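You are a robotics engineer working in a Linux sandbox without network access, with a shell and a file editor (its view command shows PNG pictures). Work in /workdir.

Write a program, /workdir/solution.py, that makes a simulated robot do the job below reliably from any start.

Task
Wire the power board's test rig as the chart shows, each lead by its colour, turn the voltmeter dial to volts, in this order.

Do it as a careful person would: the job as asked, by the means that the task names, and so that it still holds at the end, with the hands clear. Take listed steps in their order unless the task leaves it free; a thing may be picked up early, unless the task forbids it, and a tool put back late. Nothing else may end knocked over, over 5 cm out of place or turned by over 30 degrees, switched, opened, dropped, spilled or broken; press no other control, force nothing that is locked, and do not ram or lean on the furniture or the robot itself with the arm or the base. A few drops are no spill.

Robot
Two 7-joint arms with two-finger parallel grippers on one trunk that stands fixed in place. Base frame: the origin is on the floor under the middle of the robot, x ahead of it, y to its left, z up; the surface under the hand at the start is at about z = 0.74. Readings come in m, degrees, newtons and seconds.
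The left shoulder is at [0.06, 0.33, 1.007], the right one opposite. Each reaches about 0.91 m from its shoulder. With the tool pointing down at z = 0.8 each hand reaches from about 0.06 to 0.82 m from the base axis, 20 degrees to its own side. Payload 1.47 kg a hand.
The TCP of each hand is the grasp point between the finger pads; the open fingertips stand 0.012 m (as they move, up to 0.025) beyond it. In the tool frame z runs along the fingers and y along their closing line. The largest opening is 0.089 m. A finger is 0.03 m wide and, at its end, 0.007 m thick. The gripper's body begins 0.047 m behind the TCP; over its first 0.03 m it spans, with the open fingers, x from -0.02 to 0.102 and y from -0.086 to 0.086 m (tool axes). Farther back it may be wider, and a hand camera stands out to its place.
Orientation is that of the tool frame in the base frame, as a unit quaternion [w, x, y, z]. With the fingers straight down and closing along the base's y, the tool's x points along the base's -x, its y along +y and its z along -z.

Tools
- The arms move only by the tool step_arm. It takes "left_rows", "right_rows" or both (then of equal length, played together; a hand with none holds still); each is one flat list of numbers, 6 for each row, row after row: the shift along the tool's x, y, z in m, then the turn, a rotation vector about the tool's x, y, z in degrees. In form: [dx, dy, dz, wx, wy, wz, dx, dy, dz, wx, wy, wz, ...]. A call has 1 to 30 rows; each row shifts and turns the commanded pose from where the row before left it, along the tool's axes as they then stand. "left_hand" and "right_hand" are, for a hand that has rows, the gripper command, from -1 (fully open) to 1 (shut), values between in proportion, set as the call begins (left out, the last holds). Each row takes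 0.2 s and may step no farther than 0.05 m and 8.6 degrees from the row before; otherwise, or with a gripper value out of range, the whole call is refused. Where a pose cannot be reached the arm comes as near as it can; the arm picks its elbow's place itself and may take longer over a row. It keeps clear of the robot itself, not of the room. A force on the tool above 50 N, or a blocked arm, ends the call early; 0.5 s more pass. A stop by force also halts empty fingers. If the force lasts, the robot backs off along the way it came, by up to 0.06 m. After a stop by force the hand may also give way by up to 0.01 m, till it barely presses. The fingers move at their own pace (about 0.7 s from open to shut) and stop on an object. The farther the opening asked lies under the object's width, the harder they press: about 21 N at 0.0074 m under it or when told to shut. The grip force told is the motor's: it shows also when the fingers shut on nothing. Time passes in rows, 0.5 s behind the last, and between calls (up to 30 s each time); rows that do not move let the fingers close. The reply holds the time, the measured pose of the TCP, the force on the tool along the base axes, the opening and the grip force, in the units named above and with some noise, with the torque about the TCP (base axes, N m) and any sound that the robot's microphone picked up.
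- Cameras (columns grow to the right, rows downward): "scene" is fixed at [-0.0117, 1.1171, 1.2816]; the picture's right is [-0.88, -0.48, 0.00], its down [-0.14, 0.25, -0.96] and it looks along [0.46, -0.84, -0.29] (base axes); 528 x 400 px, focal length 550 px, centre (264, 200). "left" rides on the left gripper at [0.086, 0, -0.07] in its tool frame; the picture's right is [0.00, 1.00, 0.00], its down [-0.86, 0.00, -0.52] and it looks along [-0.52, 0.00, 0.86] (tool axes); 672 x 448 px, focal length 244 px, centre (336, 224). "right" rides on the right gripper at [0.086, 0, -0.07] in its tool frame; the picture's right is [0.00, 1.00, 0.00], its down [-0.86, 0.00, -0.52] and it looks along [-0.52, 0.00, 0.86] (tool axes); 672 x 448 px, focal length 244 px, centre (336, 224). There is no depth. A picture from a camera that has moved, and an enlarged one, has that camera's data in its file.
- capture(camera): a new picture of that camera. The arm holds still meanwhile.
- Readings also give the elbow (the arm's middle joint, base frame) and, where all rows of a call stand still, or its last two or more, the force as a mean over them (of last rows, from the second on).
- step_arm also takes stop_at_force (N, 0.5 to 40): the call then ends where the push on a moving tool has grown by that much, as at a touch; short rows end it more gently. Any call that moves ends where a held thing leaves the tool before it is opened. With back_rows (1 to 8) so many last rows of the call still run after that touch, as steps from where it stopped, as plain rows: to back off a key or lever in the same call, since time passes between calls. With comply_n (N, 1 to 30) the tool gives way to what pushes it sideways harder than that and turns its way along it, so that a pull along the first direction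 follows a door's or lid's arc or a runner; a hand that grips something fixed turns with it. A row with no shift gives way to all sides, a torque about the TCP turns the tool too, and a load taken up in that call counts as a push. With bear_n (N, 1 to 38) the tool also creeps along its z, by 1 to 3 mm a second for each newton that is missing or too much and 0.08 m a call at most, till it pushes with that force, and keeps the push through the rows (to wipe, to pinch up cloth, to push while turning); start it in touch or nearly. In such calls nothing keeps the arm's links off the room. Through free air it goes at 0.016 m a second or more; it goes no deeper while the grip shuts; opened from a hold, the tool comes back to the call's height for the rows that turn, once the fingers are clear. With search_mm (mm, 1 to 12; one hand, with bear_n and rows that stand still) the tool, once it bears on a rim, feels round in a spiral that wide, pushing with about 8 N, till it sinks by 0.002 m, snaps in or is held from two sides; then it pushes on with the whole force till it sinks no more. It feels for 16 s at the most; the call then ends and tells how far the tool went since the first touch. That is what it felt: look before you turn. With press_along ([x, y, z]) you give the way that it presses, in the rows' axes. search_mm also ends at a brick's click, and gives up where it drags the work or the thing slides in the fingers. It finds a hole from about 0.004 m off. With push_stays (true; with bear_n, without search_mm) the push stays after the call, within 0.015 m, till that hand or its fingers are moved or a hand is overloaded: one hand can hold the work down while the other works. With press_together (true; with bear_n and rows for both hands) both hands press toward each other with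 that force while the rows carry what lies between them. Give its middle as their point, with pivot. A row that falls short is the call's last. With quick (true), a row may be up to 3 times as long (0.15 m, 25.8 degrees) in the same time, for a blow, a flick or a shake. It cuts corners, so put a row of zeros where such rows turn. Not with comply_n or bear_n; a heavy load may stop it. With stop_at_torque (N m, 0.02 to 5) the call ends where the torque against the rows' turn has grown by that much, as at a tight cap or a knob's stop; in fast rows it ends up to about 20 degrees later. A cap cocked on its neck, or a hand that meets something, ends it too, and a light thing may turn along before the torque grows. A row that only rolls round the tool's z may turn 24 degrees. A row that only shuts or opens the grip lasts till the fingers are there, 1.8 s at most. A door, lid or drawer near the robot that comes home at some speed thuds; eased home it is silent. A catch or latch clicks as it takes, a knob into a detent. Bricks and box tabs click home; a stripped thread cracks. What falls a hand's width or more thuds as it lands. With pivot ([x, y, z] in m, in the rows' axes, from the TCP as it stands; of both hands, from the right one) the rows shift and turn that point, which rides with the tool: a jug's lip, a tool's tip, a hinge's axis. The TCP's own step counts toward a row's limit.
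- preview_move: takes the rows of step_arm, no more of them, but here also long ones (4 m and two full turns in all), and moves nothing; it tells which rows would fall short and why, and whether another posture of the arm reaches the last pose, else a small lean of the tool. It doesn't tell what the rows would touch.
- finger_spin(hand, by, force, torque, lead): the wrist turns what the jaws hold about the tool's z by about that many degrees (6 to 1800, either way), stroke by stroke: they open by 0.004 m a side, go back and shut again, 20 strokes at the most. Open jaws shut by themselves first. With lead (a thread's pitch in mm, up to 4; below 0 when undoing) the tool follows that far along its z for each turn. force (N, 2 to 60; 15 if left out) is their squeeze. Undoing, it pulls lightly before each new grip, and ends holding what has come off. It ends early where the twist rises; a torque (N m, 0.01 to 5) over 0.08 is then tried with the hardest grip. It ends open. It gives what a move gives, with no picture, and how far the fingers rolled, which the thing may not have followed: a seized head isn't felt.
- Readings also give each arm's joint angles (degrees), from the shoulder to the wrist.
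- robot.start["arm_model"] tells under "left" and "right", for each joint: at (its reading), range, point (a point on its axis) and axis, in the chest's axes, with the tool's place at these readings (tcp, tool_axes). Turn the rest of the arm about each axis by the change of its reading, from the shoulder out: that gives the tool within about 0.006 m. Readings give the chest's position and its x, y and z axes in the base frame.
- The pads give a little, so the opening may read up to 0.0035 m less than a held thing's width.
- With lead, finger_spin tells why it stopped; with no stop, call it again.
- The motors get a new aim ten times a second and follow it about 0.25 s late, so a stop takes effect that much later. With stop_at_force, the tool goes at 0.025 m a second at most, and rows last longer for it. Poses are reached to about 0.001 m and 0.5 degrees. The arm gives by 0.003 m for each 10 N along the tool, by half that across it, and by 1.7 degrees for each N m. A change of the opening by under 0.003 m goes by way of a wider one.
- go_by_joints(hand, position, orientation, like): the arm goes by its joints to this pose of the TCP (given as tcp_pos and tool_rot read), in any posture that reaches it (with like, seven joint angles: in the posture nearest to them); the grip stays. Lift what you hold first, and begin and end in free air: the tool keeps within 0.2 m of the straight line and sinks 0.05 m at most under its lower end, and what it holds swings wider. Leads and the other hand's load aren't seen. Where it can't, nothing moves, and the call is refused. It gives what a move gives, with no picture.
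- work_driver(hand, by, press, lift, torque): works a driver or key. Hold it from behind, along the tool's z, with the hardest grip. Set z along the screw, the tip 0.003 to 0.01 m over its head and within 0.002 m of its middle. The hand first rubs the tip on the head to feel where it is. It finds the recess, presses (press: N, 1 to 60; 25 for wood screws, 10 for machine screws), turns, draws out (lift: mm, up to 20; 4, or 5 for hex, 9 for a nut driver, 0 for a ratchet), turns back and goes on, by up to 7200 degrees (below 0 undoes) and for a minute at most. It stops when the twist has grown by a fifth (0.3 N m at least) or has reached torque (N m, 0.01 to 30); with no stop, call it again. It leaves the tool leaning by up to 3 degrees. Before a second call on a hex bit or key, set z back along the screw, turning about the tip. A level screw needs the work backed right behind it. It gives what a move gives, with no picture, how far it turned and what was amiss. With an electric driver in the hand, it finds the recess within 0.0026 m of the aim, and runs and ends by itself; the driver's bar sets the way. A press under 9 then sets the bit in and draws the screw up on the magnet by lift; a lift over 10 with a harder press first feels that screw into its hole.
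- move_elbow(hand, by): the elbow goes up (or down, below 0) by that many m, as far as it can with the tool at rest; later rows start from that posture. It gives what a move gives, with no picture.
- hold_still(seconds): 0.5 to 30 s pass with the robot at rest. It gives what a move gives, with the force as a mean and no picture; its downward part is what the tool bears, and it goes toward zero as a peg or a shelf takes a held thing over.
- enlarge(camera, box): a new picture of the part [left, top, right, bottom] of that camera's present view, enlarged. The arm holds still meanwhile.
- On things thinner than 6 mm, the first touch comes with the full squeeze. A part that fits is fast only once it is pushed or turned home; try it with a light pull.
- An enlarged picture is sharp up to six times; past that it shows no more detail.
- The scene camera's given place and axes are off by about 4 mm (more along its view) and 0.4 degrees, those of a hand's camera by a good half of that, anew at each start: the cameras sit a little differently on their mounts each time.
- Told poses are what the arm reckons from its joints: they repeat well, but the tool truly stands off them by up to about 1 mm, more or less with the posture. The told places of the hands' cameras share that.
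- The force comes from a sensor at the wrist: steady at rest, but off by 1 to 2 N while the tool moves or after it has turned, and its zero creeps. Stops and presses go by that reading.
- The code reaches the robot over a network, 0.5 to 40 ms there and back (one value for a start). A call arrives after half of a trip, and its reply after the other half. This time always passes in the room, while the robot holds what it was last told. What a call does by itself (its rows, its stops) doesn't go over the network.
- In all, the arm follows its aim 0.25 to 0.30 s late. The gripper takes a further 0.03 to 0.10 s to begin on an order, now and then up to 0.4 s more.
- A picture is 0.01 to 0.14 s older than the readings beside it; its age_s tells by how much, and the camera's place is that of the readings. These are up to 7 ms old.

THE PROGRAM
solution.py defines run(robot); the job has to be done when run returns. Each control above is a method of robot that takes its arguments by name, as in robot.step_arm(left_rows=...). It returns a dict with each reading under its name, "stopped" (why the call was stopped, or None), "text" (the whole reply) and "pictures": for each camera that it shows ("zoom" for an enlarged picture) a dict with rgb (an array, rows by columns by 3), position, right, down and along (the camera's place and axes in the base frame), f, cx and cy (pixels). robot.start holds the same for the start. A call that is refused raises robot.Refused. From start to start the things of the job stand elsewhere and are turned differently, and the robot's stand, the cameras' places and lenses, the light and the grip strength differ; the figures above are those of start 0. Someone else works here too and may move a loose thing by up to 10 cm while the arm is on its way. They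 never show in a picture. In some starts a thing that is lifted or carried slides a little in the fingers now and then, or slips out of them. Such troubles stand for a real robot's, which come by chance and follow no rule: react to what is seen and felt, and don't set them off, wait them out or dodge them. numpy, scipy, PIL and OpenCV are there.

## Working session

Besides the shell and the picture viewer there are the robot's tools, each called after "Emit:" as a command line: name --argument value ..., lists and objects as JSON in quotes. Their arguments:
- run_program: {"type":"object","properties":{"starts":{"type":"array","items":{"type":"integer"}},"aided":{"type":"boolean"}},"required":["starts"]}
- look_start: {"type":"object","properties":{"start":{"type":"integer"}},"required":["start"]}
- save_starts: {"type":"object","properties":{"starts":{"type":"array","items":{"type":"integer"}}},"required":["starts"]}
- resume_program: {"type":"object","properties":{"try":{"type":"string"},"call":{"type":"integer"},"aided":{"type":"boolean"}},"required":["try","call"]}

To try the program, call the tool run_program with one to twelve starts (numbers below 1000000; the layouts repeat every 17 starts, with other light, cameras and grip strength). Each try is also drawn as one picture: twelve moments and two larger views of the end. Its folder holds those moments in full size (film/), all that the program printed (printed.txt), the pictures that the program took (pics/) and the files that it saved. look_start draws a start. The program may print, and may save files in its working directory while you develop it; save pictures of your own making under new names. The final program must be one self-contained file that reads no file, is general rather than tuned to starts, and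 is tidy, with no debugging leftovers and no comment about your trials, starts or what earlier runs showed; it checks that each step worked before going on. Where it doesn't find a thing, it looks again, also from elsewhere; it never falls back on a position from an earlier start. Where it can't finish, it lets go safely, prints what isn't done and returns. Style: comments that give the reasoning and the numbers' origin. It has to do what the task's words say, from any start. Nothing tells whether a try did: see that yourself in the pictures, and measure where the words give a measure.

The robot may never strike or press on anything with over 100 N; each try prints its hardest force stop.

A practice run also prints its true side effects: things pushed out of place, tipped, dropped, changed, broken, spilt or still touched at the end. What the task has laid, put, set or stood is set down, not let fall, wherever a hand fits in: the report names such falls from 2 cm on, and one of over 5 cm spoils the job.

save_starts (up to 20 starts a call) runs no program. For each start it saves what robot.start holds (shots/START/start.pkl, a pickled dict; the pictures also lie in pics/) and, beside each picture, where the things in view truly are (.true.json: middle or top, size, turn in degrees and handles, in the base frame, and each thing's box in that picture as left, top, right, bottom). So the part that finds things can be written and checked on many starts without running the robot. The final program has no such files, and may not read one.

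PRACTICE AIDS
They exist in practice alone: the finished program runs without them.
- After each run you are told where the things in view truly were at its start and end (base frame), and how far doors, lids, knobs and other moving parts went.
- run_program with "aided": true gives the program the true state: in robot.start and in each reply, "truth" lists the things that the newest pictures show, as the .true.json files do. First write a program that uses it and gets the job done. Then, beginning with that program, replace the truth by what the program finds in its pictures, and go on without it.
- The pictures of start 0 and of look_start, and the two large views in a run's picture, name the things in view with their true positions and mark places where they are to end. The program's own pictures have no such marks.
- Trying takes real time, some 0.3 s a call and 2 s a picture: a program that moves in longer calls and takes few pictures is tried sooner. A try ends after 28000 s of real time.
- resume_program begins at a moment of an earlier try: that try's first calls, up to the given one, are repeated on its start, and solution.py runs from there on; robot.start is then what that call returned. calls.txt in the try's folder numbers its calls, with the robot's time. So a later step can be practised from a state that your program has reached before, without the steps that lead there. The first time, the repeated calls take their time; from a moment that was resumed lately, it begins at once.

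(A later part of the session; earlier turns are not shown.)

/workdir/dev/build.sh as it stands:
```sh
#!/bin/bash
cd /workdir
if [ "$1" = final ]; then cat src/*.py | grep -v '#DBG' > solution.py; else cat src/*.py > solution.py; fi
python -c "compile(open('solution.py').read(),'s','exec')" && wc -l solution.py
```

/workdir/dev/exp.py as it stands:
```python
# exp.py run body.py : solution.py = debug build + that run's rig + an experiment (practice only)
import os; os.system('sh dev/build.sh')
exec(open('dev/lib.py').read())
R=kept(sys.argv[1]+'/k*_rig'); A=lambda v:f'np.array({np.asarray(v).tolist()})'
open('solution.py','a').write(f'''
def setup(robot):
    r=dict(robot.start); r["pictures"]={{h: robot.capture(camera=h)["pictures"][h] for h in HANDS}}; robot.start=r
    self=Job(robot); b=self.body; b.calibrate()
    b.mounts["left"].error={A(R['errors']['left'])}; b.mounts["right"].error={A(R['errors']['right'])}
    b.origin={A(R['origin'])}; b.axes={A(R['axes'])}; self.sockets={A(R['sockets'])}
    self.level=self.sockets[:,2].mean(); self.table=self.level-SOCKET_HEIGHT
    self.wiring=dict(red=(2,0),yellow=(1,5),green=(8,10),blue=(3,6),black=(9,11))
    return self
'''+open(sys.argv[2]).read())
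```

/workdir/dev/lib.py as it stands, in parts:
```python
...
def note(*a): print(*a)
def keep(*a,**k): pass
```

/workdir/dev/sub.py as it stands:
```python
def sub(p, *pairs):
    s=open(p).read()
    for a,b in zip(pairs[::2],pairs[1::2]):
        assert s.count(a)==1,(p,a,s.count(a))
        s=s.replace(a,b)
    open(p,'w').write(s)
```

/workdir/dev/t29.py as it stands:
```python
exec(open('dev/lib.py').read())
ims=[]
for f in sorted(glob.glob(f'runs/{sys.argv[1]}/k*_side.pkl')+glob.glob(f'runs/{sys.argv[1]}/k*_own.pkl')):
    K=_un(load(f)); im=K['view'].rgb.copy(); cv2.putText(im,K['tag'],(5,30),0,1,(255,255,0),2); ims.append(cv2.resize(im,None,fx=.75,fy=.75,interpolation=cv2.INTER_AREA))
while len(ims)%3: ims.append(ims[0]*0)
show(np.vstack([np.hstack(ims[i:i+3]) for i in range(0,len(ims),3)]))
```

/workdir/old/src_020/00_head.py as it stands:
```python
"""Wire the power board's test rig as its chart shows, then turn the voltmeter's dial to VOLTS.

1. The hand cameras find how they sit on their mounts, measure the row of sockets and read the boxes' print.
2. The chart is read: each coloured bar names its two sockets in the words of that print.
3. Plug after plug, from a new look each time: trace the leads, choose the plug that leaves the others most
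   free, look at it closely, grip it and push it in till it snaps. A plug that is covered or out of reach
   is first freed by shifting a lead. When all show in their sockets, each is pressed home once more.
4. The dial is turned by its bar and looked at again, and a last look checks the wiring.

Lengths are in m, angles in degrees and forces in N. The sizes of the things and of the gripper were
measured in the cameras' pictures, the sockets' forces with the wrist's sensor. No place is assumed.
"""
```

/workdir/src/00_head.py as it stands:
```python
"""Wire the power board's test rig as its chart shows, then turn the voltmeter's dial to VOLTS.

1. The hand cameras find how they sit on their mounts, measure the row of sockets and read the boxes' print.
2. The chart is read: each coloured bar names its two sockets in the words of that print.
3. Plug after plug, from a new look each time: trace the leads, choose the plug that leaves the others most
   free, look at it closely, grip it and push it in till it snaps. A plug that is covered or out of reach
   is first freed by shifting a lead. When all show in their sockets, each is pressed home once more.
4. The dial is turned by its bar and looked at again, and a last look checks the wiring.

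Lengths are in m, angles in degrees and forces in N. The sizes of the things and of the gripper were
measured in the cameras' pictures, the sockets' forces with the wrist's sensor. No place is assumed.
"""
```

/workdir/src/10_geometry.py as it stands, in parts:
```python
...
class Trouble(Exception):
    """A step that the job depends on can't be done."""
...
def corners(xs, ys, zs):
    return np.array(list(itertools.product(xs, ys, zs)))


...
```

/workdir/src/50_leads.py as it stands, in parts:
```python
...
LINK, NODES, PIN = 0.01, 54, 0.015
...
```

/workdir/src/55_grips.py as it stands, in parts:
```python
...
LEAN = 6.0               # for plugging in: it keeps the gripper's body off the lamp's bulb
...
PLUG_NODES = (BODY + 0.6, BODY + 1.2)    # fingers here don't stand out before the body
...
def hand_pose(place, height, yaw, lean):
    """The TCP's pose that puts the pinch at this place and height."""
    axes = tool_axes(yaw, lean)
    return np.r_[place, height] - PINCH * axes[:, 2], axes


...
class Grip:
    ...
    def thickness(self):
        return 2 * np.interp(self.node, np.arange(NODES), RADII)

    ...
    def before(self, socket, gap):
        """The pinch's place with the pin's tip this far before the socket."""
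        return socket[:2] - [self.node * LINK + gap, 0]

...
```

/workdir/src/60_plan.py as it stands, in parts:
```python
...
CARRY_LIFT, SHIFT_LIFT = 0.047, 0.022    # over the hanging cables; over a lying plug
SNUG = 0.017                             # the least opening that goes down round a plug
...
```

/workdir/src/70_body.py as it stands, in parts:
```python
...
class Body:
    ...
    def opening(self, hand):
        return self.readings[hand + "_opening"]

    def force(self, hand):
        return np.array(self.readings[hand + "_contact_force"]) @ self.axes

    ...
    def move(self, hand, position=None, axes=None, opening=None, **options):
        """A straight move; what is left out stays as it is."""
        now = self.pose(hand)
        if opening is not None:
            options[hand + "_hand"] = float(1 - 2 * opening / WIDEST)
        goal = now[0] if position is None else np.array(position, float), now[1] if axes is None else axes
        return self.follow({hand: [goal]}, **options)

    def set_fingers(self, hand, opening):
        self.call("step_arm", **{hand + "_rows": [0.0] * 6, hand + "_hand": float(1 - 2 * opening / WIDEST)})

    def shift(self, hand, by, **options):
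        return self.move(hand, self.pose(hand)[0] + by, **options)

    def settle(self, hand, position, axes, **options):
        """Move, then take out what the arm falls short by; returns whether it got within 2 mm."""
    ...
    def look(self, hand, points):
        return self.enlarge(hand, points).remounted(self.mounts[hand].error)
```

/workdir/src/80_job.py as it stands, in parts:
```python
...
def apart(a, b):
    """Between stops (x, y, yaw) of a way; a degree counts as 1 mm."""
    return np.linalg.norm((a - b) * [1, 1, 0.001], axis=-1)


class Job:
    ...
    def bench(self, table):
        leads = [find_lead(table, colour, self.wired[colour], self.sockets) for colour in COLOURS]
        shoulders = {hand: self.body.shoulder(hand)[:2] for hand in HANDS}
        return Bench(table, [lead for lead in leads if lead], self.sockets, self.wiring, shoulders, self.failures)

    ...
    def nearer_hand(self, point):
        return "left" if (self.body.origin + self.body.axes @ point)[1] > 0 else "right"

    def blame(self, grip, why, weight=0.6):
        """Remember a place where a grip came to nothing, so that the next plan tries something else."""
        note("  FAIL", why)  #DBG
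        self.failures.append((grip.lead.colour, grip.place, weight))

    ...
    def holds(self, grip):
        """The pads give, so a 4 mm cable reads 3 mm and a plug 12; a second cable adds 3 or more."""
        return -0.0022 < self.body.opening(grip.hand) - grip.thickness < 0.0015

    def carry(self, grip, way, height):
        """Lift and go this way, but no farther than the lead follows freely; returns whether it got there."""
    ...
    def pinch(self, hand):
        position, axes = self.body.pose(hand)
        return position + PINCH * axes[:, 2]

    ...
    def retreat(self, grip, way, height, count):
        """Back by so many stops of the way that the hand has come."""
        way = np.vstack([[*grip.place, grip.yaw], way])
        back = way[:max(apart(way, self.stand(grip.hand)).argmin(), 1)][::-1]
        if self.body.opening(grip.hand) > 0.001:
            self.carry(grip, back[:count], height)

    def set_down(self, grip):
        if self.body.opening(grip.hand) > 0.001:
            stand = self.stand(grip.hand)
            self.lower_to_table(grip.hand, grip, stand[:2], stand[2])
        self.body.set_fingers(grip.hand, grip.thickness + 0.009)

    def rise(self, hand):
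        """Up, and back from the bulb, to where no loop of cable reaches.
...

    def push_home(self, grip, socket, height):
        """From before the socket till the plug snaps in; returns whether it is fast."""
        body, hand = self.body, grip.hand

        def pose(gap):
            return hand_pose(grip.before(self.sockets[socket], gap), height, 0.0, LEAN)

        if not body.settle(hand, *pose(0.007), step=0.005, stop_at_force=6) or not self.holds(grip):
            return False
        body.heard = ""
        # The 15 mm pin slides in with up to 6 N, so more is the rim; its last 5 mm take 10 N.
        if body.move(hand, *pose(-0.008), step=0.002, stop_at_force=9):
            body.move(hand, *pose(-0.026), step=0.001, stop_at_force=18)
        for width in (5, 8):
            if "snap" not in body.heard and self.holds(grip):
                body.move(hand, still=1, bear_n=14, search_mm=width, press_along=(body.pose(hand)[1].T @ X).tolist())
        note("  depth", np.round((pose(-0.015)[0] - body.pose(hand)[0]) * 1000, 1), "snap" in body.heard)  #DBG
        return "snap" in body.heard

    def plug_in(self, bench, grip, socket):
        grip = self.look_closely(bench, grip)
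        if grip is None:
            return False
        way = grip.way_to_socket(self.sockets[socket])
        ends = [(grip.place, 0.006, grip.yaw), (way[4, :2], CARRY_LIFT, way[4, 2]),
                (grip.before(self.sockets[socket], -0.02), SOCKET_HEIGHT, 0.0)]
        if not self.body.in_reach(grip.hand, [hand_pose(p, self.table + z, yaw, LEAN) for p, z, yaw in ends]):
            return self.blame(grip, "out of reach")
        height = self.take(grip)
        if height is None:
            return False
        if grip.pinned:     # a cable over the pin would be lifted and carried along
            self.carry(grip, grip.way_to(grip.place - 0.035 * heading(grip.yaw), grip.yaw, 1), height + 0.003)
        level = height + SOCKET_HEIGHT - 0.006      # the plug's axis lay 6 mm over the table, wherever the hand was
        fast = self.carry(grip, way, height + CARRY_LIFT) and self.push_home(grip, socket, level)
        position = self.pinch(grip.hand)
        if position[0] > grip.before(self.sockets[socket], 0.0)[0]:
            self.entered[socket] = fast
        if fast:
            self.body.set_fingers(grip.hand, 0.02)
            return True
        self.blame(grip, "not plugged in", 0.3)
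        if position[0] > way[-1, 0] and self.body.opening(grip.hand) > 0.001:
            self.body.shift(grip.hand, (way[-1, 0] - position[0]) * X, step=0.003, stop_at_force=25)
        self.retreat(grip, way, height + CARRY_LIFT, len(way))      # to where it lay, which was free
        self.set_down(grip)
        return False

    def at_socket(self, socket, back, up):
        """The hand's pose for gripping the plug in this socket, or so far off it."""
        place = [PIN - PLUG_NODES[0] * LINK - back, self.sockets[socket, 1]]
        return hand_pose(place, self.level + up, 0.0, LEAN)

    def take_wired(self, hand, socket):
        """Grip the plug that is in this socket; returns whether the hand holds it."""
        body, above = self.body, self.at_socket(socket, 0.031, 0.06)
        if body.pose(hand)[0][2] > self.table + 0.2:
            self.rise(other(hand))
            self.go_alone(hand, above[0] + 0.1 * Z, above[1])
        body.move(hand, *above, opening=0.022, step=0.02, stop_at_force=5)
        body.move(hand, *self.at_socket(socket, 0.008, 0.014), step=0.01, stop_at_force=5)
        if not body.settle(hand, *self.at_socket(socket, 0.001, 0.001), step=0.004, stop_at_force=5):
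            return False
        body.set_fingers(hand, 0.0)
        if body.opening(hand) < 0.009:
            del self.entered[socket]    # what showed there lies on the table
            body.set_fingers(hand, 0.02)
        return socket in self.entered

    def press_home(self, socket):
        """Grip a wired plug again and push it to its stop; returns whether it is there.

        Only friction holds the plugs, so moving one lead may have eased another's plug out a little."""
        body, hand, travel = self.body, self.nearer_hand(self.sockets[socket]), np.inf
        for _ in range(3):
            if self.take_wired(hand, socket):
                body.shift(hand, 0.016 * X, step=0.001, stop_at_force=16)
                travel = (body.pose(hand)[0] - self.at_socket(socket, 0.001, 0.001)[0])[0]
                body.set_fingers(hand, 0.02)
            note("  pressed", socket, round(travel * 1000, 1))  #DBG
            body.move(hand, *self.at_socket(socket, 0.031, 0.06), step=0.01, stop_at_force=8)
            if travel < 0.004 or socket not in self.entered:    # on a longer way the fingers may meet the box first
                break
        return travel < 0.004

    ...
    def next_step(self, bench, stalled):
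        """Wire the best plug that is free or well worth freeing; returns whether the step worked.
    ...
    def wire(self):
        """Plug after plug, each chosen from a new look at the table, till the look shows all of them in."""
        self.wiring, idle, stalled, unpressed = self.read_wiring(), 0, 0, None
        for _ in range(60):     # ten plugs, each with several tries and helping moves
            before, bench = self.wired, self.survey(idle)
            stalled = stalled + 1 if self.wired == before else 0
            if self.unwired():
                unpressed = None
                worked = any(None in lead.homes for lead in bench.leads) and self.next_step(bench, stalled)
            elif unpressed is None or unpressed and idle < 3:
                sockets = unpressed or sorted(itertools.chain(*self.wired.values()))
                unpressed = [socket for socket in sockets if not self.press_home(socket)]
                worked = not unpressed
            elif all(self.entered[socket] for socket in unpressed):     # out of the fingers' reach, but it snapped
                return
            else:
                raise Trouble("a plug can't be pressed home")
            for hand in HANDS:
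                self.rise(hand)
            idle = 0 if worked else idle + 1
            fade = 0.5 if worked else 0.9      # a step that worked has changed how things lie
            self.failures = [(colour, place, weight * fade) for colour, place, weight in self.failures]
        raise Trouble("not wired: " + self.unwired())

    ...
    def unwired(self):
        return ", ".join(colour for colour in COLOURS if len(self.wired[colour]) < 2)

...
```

```bash
cd /workdir && export OMP_NUM_THREADS=1 && cp -r src old/src_021 && cat dev/sub.py && cat > /tmp/ed.py <<'E'
exec(open('dev/sub.py').read())
sub('src/80_job.py',
'''    def push_home(self, grip, socket, height):
        """From before the socket till the plug snaps in; returns whether it is fast."""
        body, hand = self.body, grip.hand

        def pose(gap):
            return hand_pose(grip.before(self.sockets[socket], gap), height, 0.0, LEAN)

        if not body.settle(hand, *pose(0.007), step=0.005, stop_at_force=6) or not self.holds(grip):
            return False
        body.heard = ""
        # The 15 mm pin slides in with up to 6 N, so more is the rim; its last 5 mm take 10 N.
        if body.move(hand, *pose(-0.008), step=0.002, stop_at_force=9):
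            body.move(hand, *pose(-0.026), step=0.001, stop_at_force=18)
        for width in (5, 8):
            if "snap" not in body.heard and self.holds(grip):
                body.move(hand, still=1, bear_n=14, search_mm=width, press_along=(body.pose(hand)[1].T @ X).tolist())
        note("  depth", np.round((pose(-0.015)[0] - body.pose(hand)[0]) * 1000, 1), "snap" in body.heard)  #DBG
        return "snap" in body.heard
''',
'''    def push_home(self, grip, socket, height):
        """From before the socket till the plug snaps in; returns whether it was left in there, snapped or not."""
        body, hand = self.body, grip.hand

        def pose(gap):
            return hand_pose(grip.before(self.sockets[socket], gap), height, 0.0, LEAN)

        if not body.settle(hand, *pose(0.007), step=0.005, stop_at_force=6) or not self.holds(grip):
            return False
        body.heard = ""
        # The 15 mm pin slides in with up to 6 N, so more is the rim; its last 5 mm take 10 N.
        met_hole = body.move(hand, *pose(-0.008), step=0.002, stop_at_force=9)
        if met_hole:
            body.move(hand, *pose(-0.026), step=0.001, stop_at_force=18)
        for width in (5,) if met_hole else (5, 8):
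            if "snap" not in body.heard and self.holds(grip):
                body.move(hand, still=1, bear_n=14, search_mm=width, press_along=(body.pose(hand)[1].T @ X).tolist())
        note("  depth", np.round((pose(-0.015)[0] - body.pose(hand)[0]) * 1000, 1), "snap" in body.heard)  #DBG
        self.entered[socket], short = "snap" in body.heard, pose(-PIN)[0] - body.pose(hand)[0]
        if self.entered[socket] or np.abs(short).max() < PIN / 2:      # half of its pin bears a plug
            body.set_fingers(hand, 0.02)
            return True
        body.shift(hand, (short[0] - 0.035) * X, step=0.003, stop_at_force=25)
        return False
''',
'''        fast = self.carry(grip, way, height + CARRY_LIFT) and self.push_home(grip, socket, level)
        position = self.pinch(grip.hand)
        if position[0] > grip.before(self.sockets[socket], 0.0)[0]:
            self.entered[socket] = fast
        if fast:
            self.body.set_fingers(grip.hand, 0.02)
            return True
        self.blame(grip, "not plugged in", 0.3)
        if position[0] > way[-1, 0] and self.body.opening(grip.hand) > 0.001:
            self.body.shift(grip.hand, (way[-1, 0] - position[0]) * X, step=0.003, stop_at_force=25)
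        self.retreat(''',
'''        if self.carry(grip, way, height + CARRY_LIFT) and self.push_home(grip, socket, level):
            return True
        self.blame(grip, "not plugged in", 0.3)
        self.retreat(''',
'''    def take_wired(self, hand, socket):
        """Grip the plug that is in this socket; returns whether the hand holds it."""''',
'''    def take_wired(self, hand, socket, back=0.001):
        """Grip the plug that is in this socket; returns whether the hand holds it."""''',
'''        body.move(hand, *self.at_socket(socket, 0.008, 0.014), step=0.01, stop_at_force=5)
        if not body.settle(hand, *self.at_socket(socket, 0.001, 0.001), step=0.004, stop_at_force=5):''',
'''        body.move(hand, *self.at_socket(socket, back + 0.007, 0.014), step=0.01, stop_at_force=5)
        if not body.settle(hand, *self.at_socket(socket, back, 0.001), step=0.004, stop_at_force=5):''',
'''    def press_home(self, socket):''',
'''    def reseat(self, socket):
        """Take out a plug that didn't snap, sweep the socket clear with it and try again; returns whether it snapped.

        A cable that hangs as high as the sockets is pushed along by a plug and ends between it and the box."""
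        body, hand = self.body, self.nearer_hand(self.sockets[socket])
        # The plug is taken by its rear, as it stands out by a cable's thickness.
        grip = Grip(None, PLUG_NODES[1], hand, 0, self.sockets[socket, :2] - [0.03, 0], 0.0, LEAN, SNUG)
        if not self.take_wired(hand, socket, 0.009):
            return False
        body.move(hand, *self.at_socket(socket, 0.025, 0.001), step=0.002, stop_at_force=25)
        # Out from under the cable, over it, and down along the box, which presses it below the socket.
        for gap, up in ((0.07, -0.012), (0.07, 0.04), (0.003, 0.04), (0.003, -0.025)):
            if self.holds(grip):
                pose = hand_pose(grip.before(self.sockets[socket], gap), self.level + up, 0.0, LEAN)
                body.move(hand, *pose, step=0.01, stop_at_force=4)
                keep("own", view=body.look(hand, self.pinch(hand) + corners([-.05, .06], [-.05, .05], [0])), tag=f"{gap} {up}")  #DBG
        if self.holds(grip) and self.push_home(grip, socket, self.level + 0.001):
            return self.entered[socket]
        body.move(hand, *self.at_socket(socket, 0.1, 0.011), step=0.01, stop_at_force=4)
        self.set_down(grip)
        return False

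    def press_home(self, socket):''',
'''            if self.unwired():
                unpressed = None
                worked = any(None in lead.homes for lead in bench.leads) and self.next_step(bench, stalled)
            elif unpressed is None or unpressed and idle < 3:
                sockets = unpressed or sorted(itertools.chain(*self.wired.values()))
                unpressed = [socket for socket in sockets if not self.press_home(socket)]
                worked = not unpressed
            elif all(self.entered[socket] for socket in unpressed):     # out of the fingers' reach, but it snapped
                return
            else:
                raise Trouble("a plug can't be pressed home")
''',
'''            filled = sorted(itertools.chain(*self.wired.values()))
            unsnapped = [socket for socket in filled if not self.entered[socket]]
            if unsnapped and idle < (3 if self.unwired() else 8):
                unpressed, worked = None, self.reseat(unsnapped[idle % len(unsnapped)])
            elif self.unwired():
                unpressed = None
                worked = any(None in lead.homes for lead in bench.leads) and self.next_step(bench, stalled)
            elif unsnapped:
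                raise Trouble("a plug doesn't snap in")
            elif unpressed is None or unpressed and idle < 3:
                unpressed = [socket for socket in unpressed or filled if not self.press_home(socket)]
                worked = not unpressed
            else:       # what the fingers couldn't get at again has at least snapped
                return
''')
E
python /tmp/ed.py && cat > dev/e2.py <<'E'
def run(robot):
    j=setup(robot); b=j.body; p=j.pinch("right"); K=int(np.abs(j.sockets[:,1]-p[1]).argmin())
    g=Grip(None,3.6,"right",0,p[:2],0.0,LEAN,SNUG)
    note("left in",j.push_home(g,K,p[2]),j.entered)
    for _ in range(3):
        j.rise("right")
        if j.entered.get(K,True): break
        note("RESEAT",j.reseat(K),j.entered)
    j.rise("right")
E
python dev/exp.py 021_start55 dev/e2.py
```

```text
def sub(p, *pairs):
    s=open(p).read()
    for a,b in zip(pairs[::2],pairs[1::2]):
        assert s.count(a)==1,(p,a,s.count(a))
        s=s.replace(a,b)
    open(p,'w').write(s)
1855 solution.py
```

Emit:
resume_program --try "021_start55" --call 282

```text
start 55: the program ran to its end; ended at 787 s after 34 calls; force stops 0; side effects: none; picture: runs/024_start55/film.png
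truly, at the start (base frame, m): red test lead middle [0.337, 0.085, 0.743]; red test plug middle [0.457, 0.139, 0.746], turned 102.0 degrees; red test plug middle [0.467, 0.083, 0.746], turned 99.0 degrees; yellow test lead middle [0.315, 0.359, 0.743]; yellow test plug middle [0.445, 0.346, 0.746], turned 72.0 degrees; yellow test plug middle [0.428, 0.292, 0.746], turned 72.0 degrees; blue test lead middle [0.336, -0.231, 0.743]; blue test plug middle [0.429, -0.139, 0.746], turned 122.0 degrees; blue test plug middle [0.459, -0.187, 0.746], turned 120.0 degrees; green test lead middle [0.34, 0.005, 0.743]; green test plug middle [0.471, -0.002, 0.746], turned 78.0 degrees; green test plug middle [0.455, -0.056, 0.746], turned 76.0 degrees; black test lead middle [0.368, -0.241, 0.745]; black test plug middle [0.488, -0.294, 0.746], turned 54.0 degrees; black test plug middle [0.454, -0.339, 0.746], turned 53.0 degrees; voltmeter dial middle [0.585, -0.285, 0.848], turned to 0.0 degrees (shut 0.0, open 120.0)
truly, at the end (base frame, m): red test lead middle [0.46, 0.242, 0.766]; red test plug middle [0.533, 0.376, 0.782], turned 92.0 degrees; red test plug middle [0.532, 0.241, 0.782], turned 90.0 degrees; yellow test lead middle [0.425, 0.202, 0.759]; yellow test plug middle [0.533, 0.324, 0.782], turned 90.0 degrees; yellow test plug middle [0.533, 0.067, 0.782], turned 90.0 degrees; blue test lead middle [0.415, 0.108, 0.762]; blue test plug middle [0.533, 0.021, 0.782], turned -90.0 degrees; blue test plug middle [0.533, 0.195, 0.782], turned -90.0 degrees; green test lead middle [0.472, -0.135, 0.771]; green test plug middle [0.533, -0.207, 0.782], turned 89.0 degrees; green test plug middle [0.417, -0.227, 0.746], turned -150.0 degrees; black test lead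 middle [0.429, -0.184, 0.76]; black test plug middle [0.533, -0.26, 0.782], turned 90.0 degrees; black test plug middle [0.532, -0.117, 0.782], turned 90.0 degrees; voltmeter dial middle [0.585, -0.285, 0.848], turned to 0.0 degrees (shut 0.0, open 120.0)
truly, parts that move: voltmeter dial turns from 0 (shut) to 120 (open) degrees: 0 at the start, 0 to 0 on the way, 0 at the end
```

```bash
cd /workdir && export OMP_NUM_THREADS=1 && cat runs/024_start55/log.txt | grep -v keep | sed -e 's/ j\[[^]]*\]//' | cut -c1-110; python dev/t29.py 024_start55; cp /tmp/a.png /tmp/b.png; python dev/exp.py 021_start70 dev/e2.py
```

```text
  693.5 r [ -45.2 -149.    62.6] yaw 0 F[-0.1, -0.1, 0.0] o12.0 
  695.7 r [ -36.6 -148.6   62.8] yaw 0 F[-0.7, -0.1, 1.1] o12.0 stopped in row 8 : changed by as much as was a
  698.7 r [ -26.9 -148.3   64.6] yaw 0 F[-1.2, 0.4, -0.2] o12.0 the right tool went since the first touch: [0.
  715.9 r [ -25.1 -148.3   63.2] yaw 2 F[-9.8, 7.9, -3.0] o12.0 the right tool went since the first touch: [0.
  depth [ 2.1 -0.7 -0.6] False
  717.7 r [ -25.2 -148.2   63.2] yaw 2 F[-0.1, 0.1, 0.1] o19.6 
left in True {9: False}
  718.9 r [ -23.4 -154.4   81.1] yaw 1 F[-0.5, 1.2, -1.7] o19.6 
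  719.9 r [ -23.5 -154.    81.8] yaw 1 F[-0.6, 1.1, -0.8] o32.4 
  722.2 r [ -44.7 -155.   119.3] yaw 1 F[0.0, 0.1, 0.3] o32.4 
  730.0 r [ -60.7 -153.7  301. ] yaw 1 F[0.2, -0.1, -0.1] o32.4 
  731.3 l [-214.7  417.   360.1] yaw -0 F[-0.1, -1.7, 0.1] o32.4 
  731.3 r [ -54.2 -149.2  221.8] yaw 0 F[-0.1, 0.1, 0.2] o32.4 
  735.9 r [ -53.6 -148.   121.1] yaw -0 F[0.2, -0.1, -0.1] o21.6 
  738.4 r [ -38.3 -149.6   75.4] yaw 0 F[-0.1, 0.1, -0.2] o21.6 
  740.2 r [ -31.5 -149.    62.4] yaw 0 F[-0.1, 0.0, 0.3] o21.6 
  741.1 r [ -31.5 -148.8   62.4] yaw 0 F[-0.1, 0.4, 0.2] o12.0 
  743.5 r [ -48.4 -148.6   62.5] yaw 0 F[0.1, 0.0, -0.1] o12.0 
  746.8 r [-113.6 -148.6   49.2] yaw -0 F[-0.1, 0.0, 0.1] o12.0 
  749.5 r [-114.1 -149.5  101.8] yaw 0 F[0.1, 0.1, -0.2] o12.0 
  752.7 r [ -46.7 -148.7  101.4] yaw 0 F[0.0, 0.1, 0.1] o12.0 
  755.9 r [ -47.2 -148.7   36.7] yaw -0 F[0.2, 0.0, -0.1] o12.0 
  758.1 r [ -51.2 -148.9   62.4] yaw 0 F[0.1, 0.0, -0.3] o12.0 
  760.3 r [ -38.2 -148.6   62.1] yaw 0 F[-4.2, 0.2, 2.0] o12.0 
  764.5 r [ -30.5 -148.5   59.7] yaw 0 F[1.7, 0.9, -3.8] o11.6 stopped in row 18 : changed by as much as was a
  773.9 r [ -27.3 -148.6   62.6] yaw 0 F[-1.3, 0.2, -1.3] o11.6 the right tool went since the first touch: [0.
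  depth [-1.7 -0.4 -0.2] True
  774.9 r [ -27.2 -148.6   62.8] yaw 0 F[0.1, -0.1, -0.2] o19.6 
RESEAT True {9: True}
  776.1 r [ -29.8 -148.6   78.2] yaw 0 F[0.1, -0.3, -0.3] o19.6 
  777.0 r [ -29.7 -148.6   78.3] yaw 0 F[0.0, 0.2, -0.1] o31.6 
  779.4 r [ -45.8 -148.7  119. ] yaw 0 F[0.0, -0.1, -0.3] o31.6 
  787.2 r [ -59.4 -147.7  301.1] yaw 0 F[0.0, -0.1, 0.0] o31.6 
1855 solution.py
```

Emit:
resume_program --try "021_start70" --call 281

```text
start 70: the program ran to its end; ended at 766 s after 33 calls; force stops 0; side effects: none; picture: runs/025_start70/film.png
truly, at the start (base frame, m): red test lead middle [0.33, 0.173, 0.743]; red test plug middle [0.463, 0.183, 0.746], turned 83.0 degrees; red test plug middle [0.448, 0.131, 0.746], turned 85.0 degrees; yellow test lead middle [0.295, 0.355, 0.743]; yellow test plug middle [0.424, 0.333, 0.746], turned 68.0 degrees; yellow test plug middle [0.403, 0.281, 0.746], turned 68.0 degrees; blue test lead middle [0.399, -0.089, 0.743]; blue test plug middle [0.522, -0.135, 0.746], turned 57.0 degrees; blue test plug middle [0.492, -0.182, 0.746], turned 57.0 degrees; green test lead middle [0.385, 0.077, 0.744]; green test plug middle [0.505, 0.026, 0.746], turned 54.0 degrees; green test plug middle [0.473, -0.02, 0.746], turned 54.0 degrees; black test lead middle [0.277, -0.212, 0.743]; black test plug middle [0.39, -0.149, 0.746], turned 107.0 degrees; black test plug middle [0.407, -0.202, 0.746], turned 107.0 degrees; voltmeter dial middle [0.585, -0.285, 0.848], turned to 0.0 degrees (shut 0.0, open 120.0)
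truly, at the end (base frame, m): red test lead middle [0.439, 0.267, 0.764]; red test plug middle [0.533, 0.241, 0.782], turned 90.0 degrees; red test plug middle [0.533, 0.376, 0.782], turned 91.0 degrees; yellow test lead middle [0.426, 0.193, 0.761]; yellow test plug middle [0.533, 0.324, 0.782], turned 90.0 degrees; yellow test plug middle [0.533, 0.067, 0.782], turned 90.0 degrees; blue test lead middle [0.415, 0.117, 0.758]; blue test plug middle [0.533, 0.195, 0.781], turned 90.0 degrees; blue test plug middle [0.533, 0.021, 0.782], turned 90.0 degrees; green test lead middle [0.497, -0.105, 0.767]; green test plug middle [0.533, -0.071, 0.782], turned -90.0 degrees; green test plug middle [0.533, -0.208, 0.782], turned 90.0 degrees; black test lead middle [0.374, -0.272, 0.752]; black test plug middle [0.353, -0.12, 0.746], turned 172.0 degrees; black test plug middle [0.533, -0.26, 0.782], turned 90.0 degrees; voltmeter dial middle [0.585, -0.285, 0.848], turned to 0.0 degrees (shut 0.0, open 120.0)
truly, parts that move: voltmeter dial turns from 0 (shut) to 120 (open) degrees: 0 at the start, 0 to 0 on the way, 0 at the end
```

```bash
cd /workdir && export OMP_NUM_THREADS=1 && cat runs/025_start70/log.txt | grep -v keep | sed -e 's/ j\[[^]]*\]//' | cut -c1-110; python dev/t29.py 025_start70
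```

```text
  666.5 r [ -44.9 -102.8   63. ] yaw -0 F[-0.1, -0.1, 0.0] o11.8 
  668.8 r [ -34.8 -102.9   61.4] yaw -0 F[0.4, 0.2, -1.4] o11.8 stopped in row 8 : changed by as much as was a
  686.0 r [ -30.6 -104.4   58.9] yaw -0 F[-3.8, 1.5, -0.5] o11.8 the right tool went since the first touch: [0
  703.0 r [ -29.5 -103.8   62.9] yaw 1 F[-3.4, 7.8, -10.8] o11.5 the right tool went since the first touch: [0
  depth [ 6.4  0.6 -0.4] False
  704.8 r [ -29.4 -103.7   62.9] yaw 1 F[0.1, -0.2, 0.0] o19.6 
left in True {8: False}
  706.0 r [ -24.8 -108.8   85.6] yaw 0 F[0.2, 0.1, 0.2] o19.6 
  706.9 r [ -24.8 -108.8   85.7] yaw 0 F[-0.2, 0.5, 0.1] o31.4 
  709.1 r [ -45.2 -109.2  118.6] yaw 0 F[0.2, 0.1, 0.1] o31.4 
  717.0 r [ -59.7 -108.5  300.3] yaw 0 F[0.3, -0.4, -0.3] o31.4 
  718.2 l [-214.6  417.7  359.6] yaw 0 F[0.0, 0.0, 0.0] o32.6 
  718.2 r [ -54.3 -103.   221.4] yaw 0 F[-0.1, -0.7, 0.0] o31.4 
  722.8 r [ -54.  -103.5  121. ] yaw 0 F[0.3, 0.5, 0.1] o21.5 
  725.2 r [ -38.9 -103.    75.7] yaw 0 F[0.3, -0.2, 0.2] o21.5 
  727.0 r [ -32.2 -103.1   62.7] yaw -0 F[-0.5, 0.4, 0.2] o21.5 
  728.0 r [ -32.3 -103.1   62.7] yaw -0 F[0.1, 0.1, -0.2] o11.8 
  730.1 r [ -48.1 -103.2   61.2] yaw -0 F[0.1, -0.2, 0.1] o11.8 
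  733.4 r [-113.9 -102.9   49.4] yaw -0 F[-0.1, 0.0, 0.3] o11.8 
  736.1 r [-114.3 -102.6  102.3] yaw -0 F[0.3, 0.7, -0.2] o11.8 
  739.4 r [ -47.9 -104.   100.3] yaw -0 F[-0.2, -0.6, -0.3] o11.8 
  742.5 r [ -47.7 -103.    36.2] yaw 0 F[0.1, -0.1, 0.3] o11.8 
  744.7 r [ -50.5 -103.2   62. ] yaw -0 F[0.1, -0.1, 0.0] o11.8 
  746.9 r [ -38.2 -102.9   62.3] yaw -0 F[-3.8, -0.9, 1.9] o11.8 
  751.8 r [ -27.4 -103.3   60.4] yaw 0 F[2.3, 0.9, -3.6] o11.5 heard: snap stopped in row 21 : changed by as m
  depth [-1.7  0.1  1.8] True
  753.2 r [ -27.4 -103.2   60.5] yaw 0 F[-0.2, -0.2, 0.1] o19.6 
RESEAT True {8: True}
  754.4 r [ -30.9 -103.3   77.9] yaw 0 F[0.1, 0.1, -0.3] o19.6 
  755.4 r [ -30.7 -103.2   78. ] yaw 0 F[-0.1, -0.2, -0.3] o31.4 
  757.6 r [ -45.  -102.5  117. ] yaw 0 F[0.0, 0.6, 0.3] o31.4 
  765.6 r [ -58.7 -103.5  300.9] yaw 0 F[-0.3, -0.4, -0.1] o31.4 
```

```bash
cd /workdir && python -c "
from PIL import Image
a=Image.open('/tmp/a.png');b=Image.open('/tmp/b.png');w,h=504,336
o=Image.new('RGB',(1400,468))
for r,im in enumerate((b,a)):
    for i in range(4): o.paste(im.crop(((i%3)*w,(i//3)*h,(i%3+1)*w,(i//3+1)*h)).resize((350,234)),(i*350,r*234))
o.save('/tmp/c.png')"
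```

```text
(no output)
```

View /tmp/c.png

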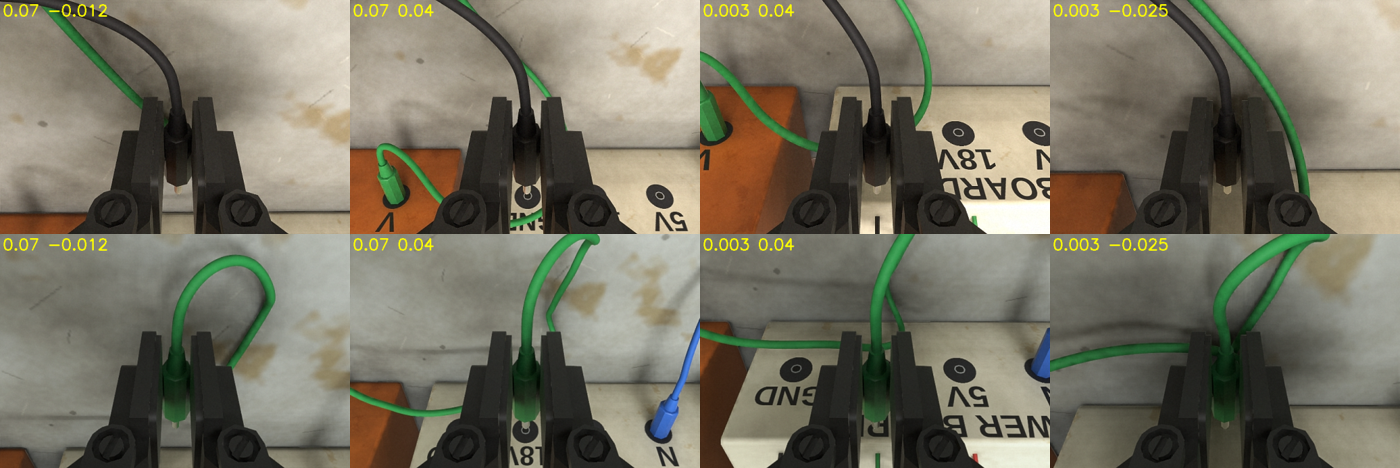

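```bash
cd /workdir && export OMP_NUM_THREADS=1 && cat > /tmp/ed.py <<'E'
exec(open('dev/sub.py').read())
sub('src/80_job.py',
'''        self.entered[socket], short = "snap" in body.heard, pose(-PIN)[0] - body.pose(hand)[0]
''','''        if np.linalg.norm(body.force(hand)) > 6:       # an arm under load would spring as the fingers open
            body.move(hand, still=4, comply_n=2)
        self.entered[socket], short = "snap" in body.heard, pose(-PIN)[0] - body.pose(hand)[0]
''',
'''                keep("own", view=body.look(hand, self.pinch(hand) + corners([-.05, .06], [-.05, .05], [0])), tag=f"{gap} {up}")  #DBG
''','')
E
python /tmp/ed.py; python dev/exp.py 021_start70 dev/e2.py
```

```text
1856 solution.py
```

Emit:
resume_program --try "021_start70" --call 281

```text
start 70: the program ran to its end; ended at 769 s after 31 calls; force stops 0; side effects: none; picture: runs/026_start70/film.png
truly, at the start (base frame, m): red test lead middle [0.33, 0.173, 0.743]; red test plug middle [0.463, 0.183, 0.746], turned 83.0 degrees; red test plug middle [0.448, 0.131, 0.746], turned 85.0 degrees; yellow test lead middle [0.295, 0.355, 0.743]; yellow test plug middle [0.424, 0.333, 0.746], turned 68.0 degrees; yellow test plug middle [0.403, 0.281, 0.746], turned 68.0 degrees; blue test lead middle [0.399, -0.089, 0.743]; blue test plug middle [0.522, -0.135, 0.746], turned 57.0 degrees; blue test plug middle [0.492, -0.182, 0.746], turned 57.0 degrees; green test lead middle [0.385, 0.077, 0.744]; green test plug middle [0.505, 0.026, 0.746], turned 54.0 degrees; green test plug middle [0.473, -0.02, 0.746], turned 54.0 degrees; black test lead middle [0.277, -0.212, 0.743]; black test plug middle [0.39, -0.149, 0.746], turned 107.0 degrees; black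 test plug middle [0.407, -0.202, 0.746], turned 107.0 degrees; voltmeter dial middle [0.585, -0.285, 0.848], turned to 0.0 degrees (shut 0.0, open 120.0)
truly, at the end (base frame, m): red test lead middle [0.439, 0.267, 0.764]; red test plug middle [0.533, 0.241, 0.782], turned 90.0 degrees; red test plug middle [0.533, 0.376, 0.782], turned 91.0 degrees; yellow test lead middle [0.426, 0.193, 0.761]; yellow test plug middle [0.533, 0.324, 0.782], turned 90.0 degrees; yellow test plug middle [0.533, 0.067, 0.782], turned 90.0 degrees; blue test lead middle [0.415, 0.117, 0.758]; blue test plug middle [0.533, 0.195, 0.781], turned 90.0 degrees; blue test plug middle [0.533, 0.021, 0.782], turned 90.0 degrees; green test lead middle [0.497, -0.103, 0.768]; green test plug middle [0.533, -0.071, 0.782], turned -90.0 degrees; green test plug middle [0.533, -0.208, 0.782], turned 90.0 degrees; black test lead middle [0.374, -0.272, 0.752]; black test plug middle [0.353, -0.12, 0.746], turned 172.0 degrees; black test plug middle [0.533, -0.26, 0.782], turned 90.0 degrees; voltmeter dial middle [0.585, -0.285, 0.848], turned to 0.0 degrees (shut 0.0, open 120.0)
truly, parts that move: voltmeter dial turns from 0 (shut) to 120 (open) degrees: 0 at the start, 0 to 0 on the way, 0 at the end
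```

```bash
cd /workdir && cat runs/026_start70/log.txt | grep -v keep | sed -e 's/ j\[[^]]*\]//' | cut -c1-150 | head -14; grep -n "RESEAT\|depth" runs/026_start70/log.txt
```

```text
  666.4 r [ -44.9 -102.8   63. ] yaw -0 F[-0.1, -0.2, 0.0] o11.8 
  668.8 r [ -34.8 -102.8   61.6] yaw -0 F[0.5, 0.6, -1.0] o11.8 stopped in row 8 : changed by as much as was asked; the commanded pose now lies on the
  686.0 r [ -31.1 -102.7   63.4] yaw 1 F[-5.1, 6.3, -11.1] o11.8 the right tool went since the first touch: [0.0035, 0.0004, 0.0019]
  702.7 r [-30.1 -99.4  62. ] yaw -0 F[-14.2, -2.7, 3.0] o11.5 the right tool went since the first touch: [0.0011, 0.0033, -0.0015]
  depth [ 7.  -3.8  0.5] False
  704.3 r [-30.1 -99.4  62. ] yaw -0 F[-14.7, -2.7, 3.0] o11.5 
  705.7 r [-30.1 -99.4  62.1] yaw -0 F[-0.2, -0.1, 0.2] o19.6 
left in True {8: False}
  706.9 r [-22.7 -99.8  80. ] yaw -0 F[0.3, 0.1, -0.4] o19.6 
  707.9 r [-22.7 -99.8  80.1] yaw -0 F[-0.1, 0.5, -0.2] o31.4 
  710.2 r [-45.2 -99.4 117.6] yaw -0 F[-0.2, 0.1, 0.0] o31.4 
  718.2 r [-61.  -99.7 301. ] yaw -0 F[-0.3, -0.6, -0.5] o31.4 
  719.5 l [-214.7  417.8  359.6] yaw 0 F[0.0, 0.1, 0.3] o32.6 
  719.5 r [ -53.9 -103.9  222. ] yaw -0 F[0.0, -0.5, 0.2] o31.4 
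5:  depth [ 7.  -3.8  0.5] False
27:  depth [-2.9 -0.   2. ] True
30:RESEAT True {8: True}
```

```bash
cd /workdir && export OMP_NUM_THREADS=1 && cat > /tmp/ed.py <<'E'
exec(open('dev/sub.py').read())
sub('src/80_job.py',
'''        if np.linalg.norm(body.force(hand)) > 6:       # an arm under load would spring as the fingers open
            body.move(hand, still=4, comply_n=2)
''','''        if np.linalg.norm(body.force(hand)) > 6:       # the arm is bent by 0.4 mm or more a newton, and would spring
            body.shift(hand, 0.0004 * body.force(hand))
''')
sub('src/00_head.py',
'''   is first freed by shifting a lead. When all show in their sockets, each is pressed home once more.
''','''   is first freed by shifting a lead, and leads that are linked like rings are drawn apart. One that doesn't
   snap is taken out and put in anew. When all show in their sockets, each is pressed home once more.
''')
E
python /tmp/ed.py; sh dev/build.sh
```

```text
1857 solution.py
```

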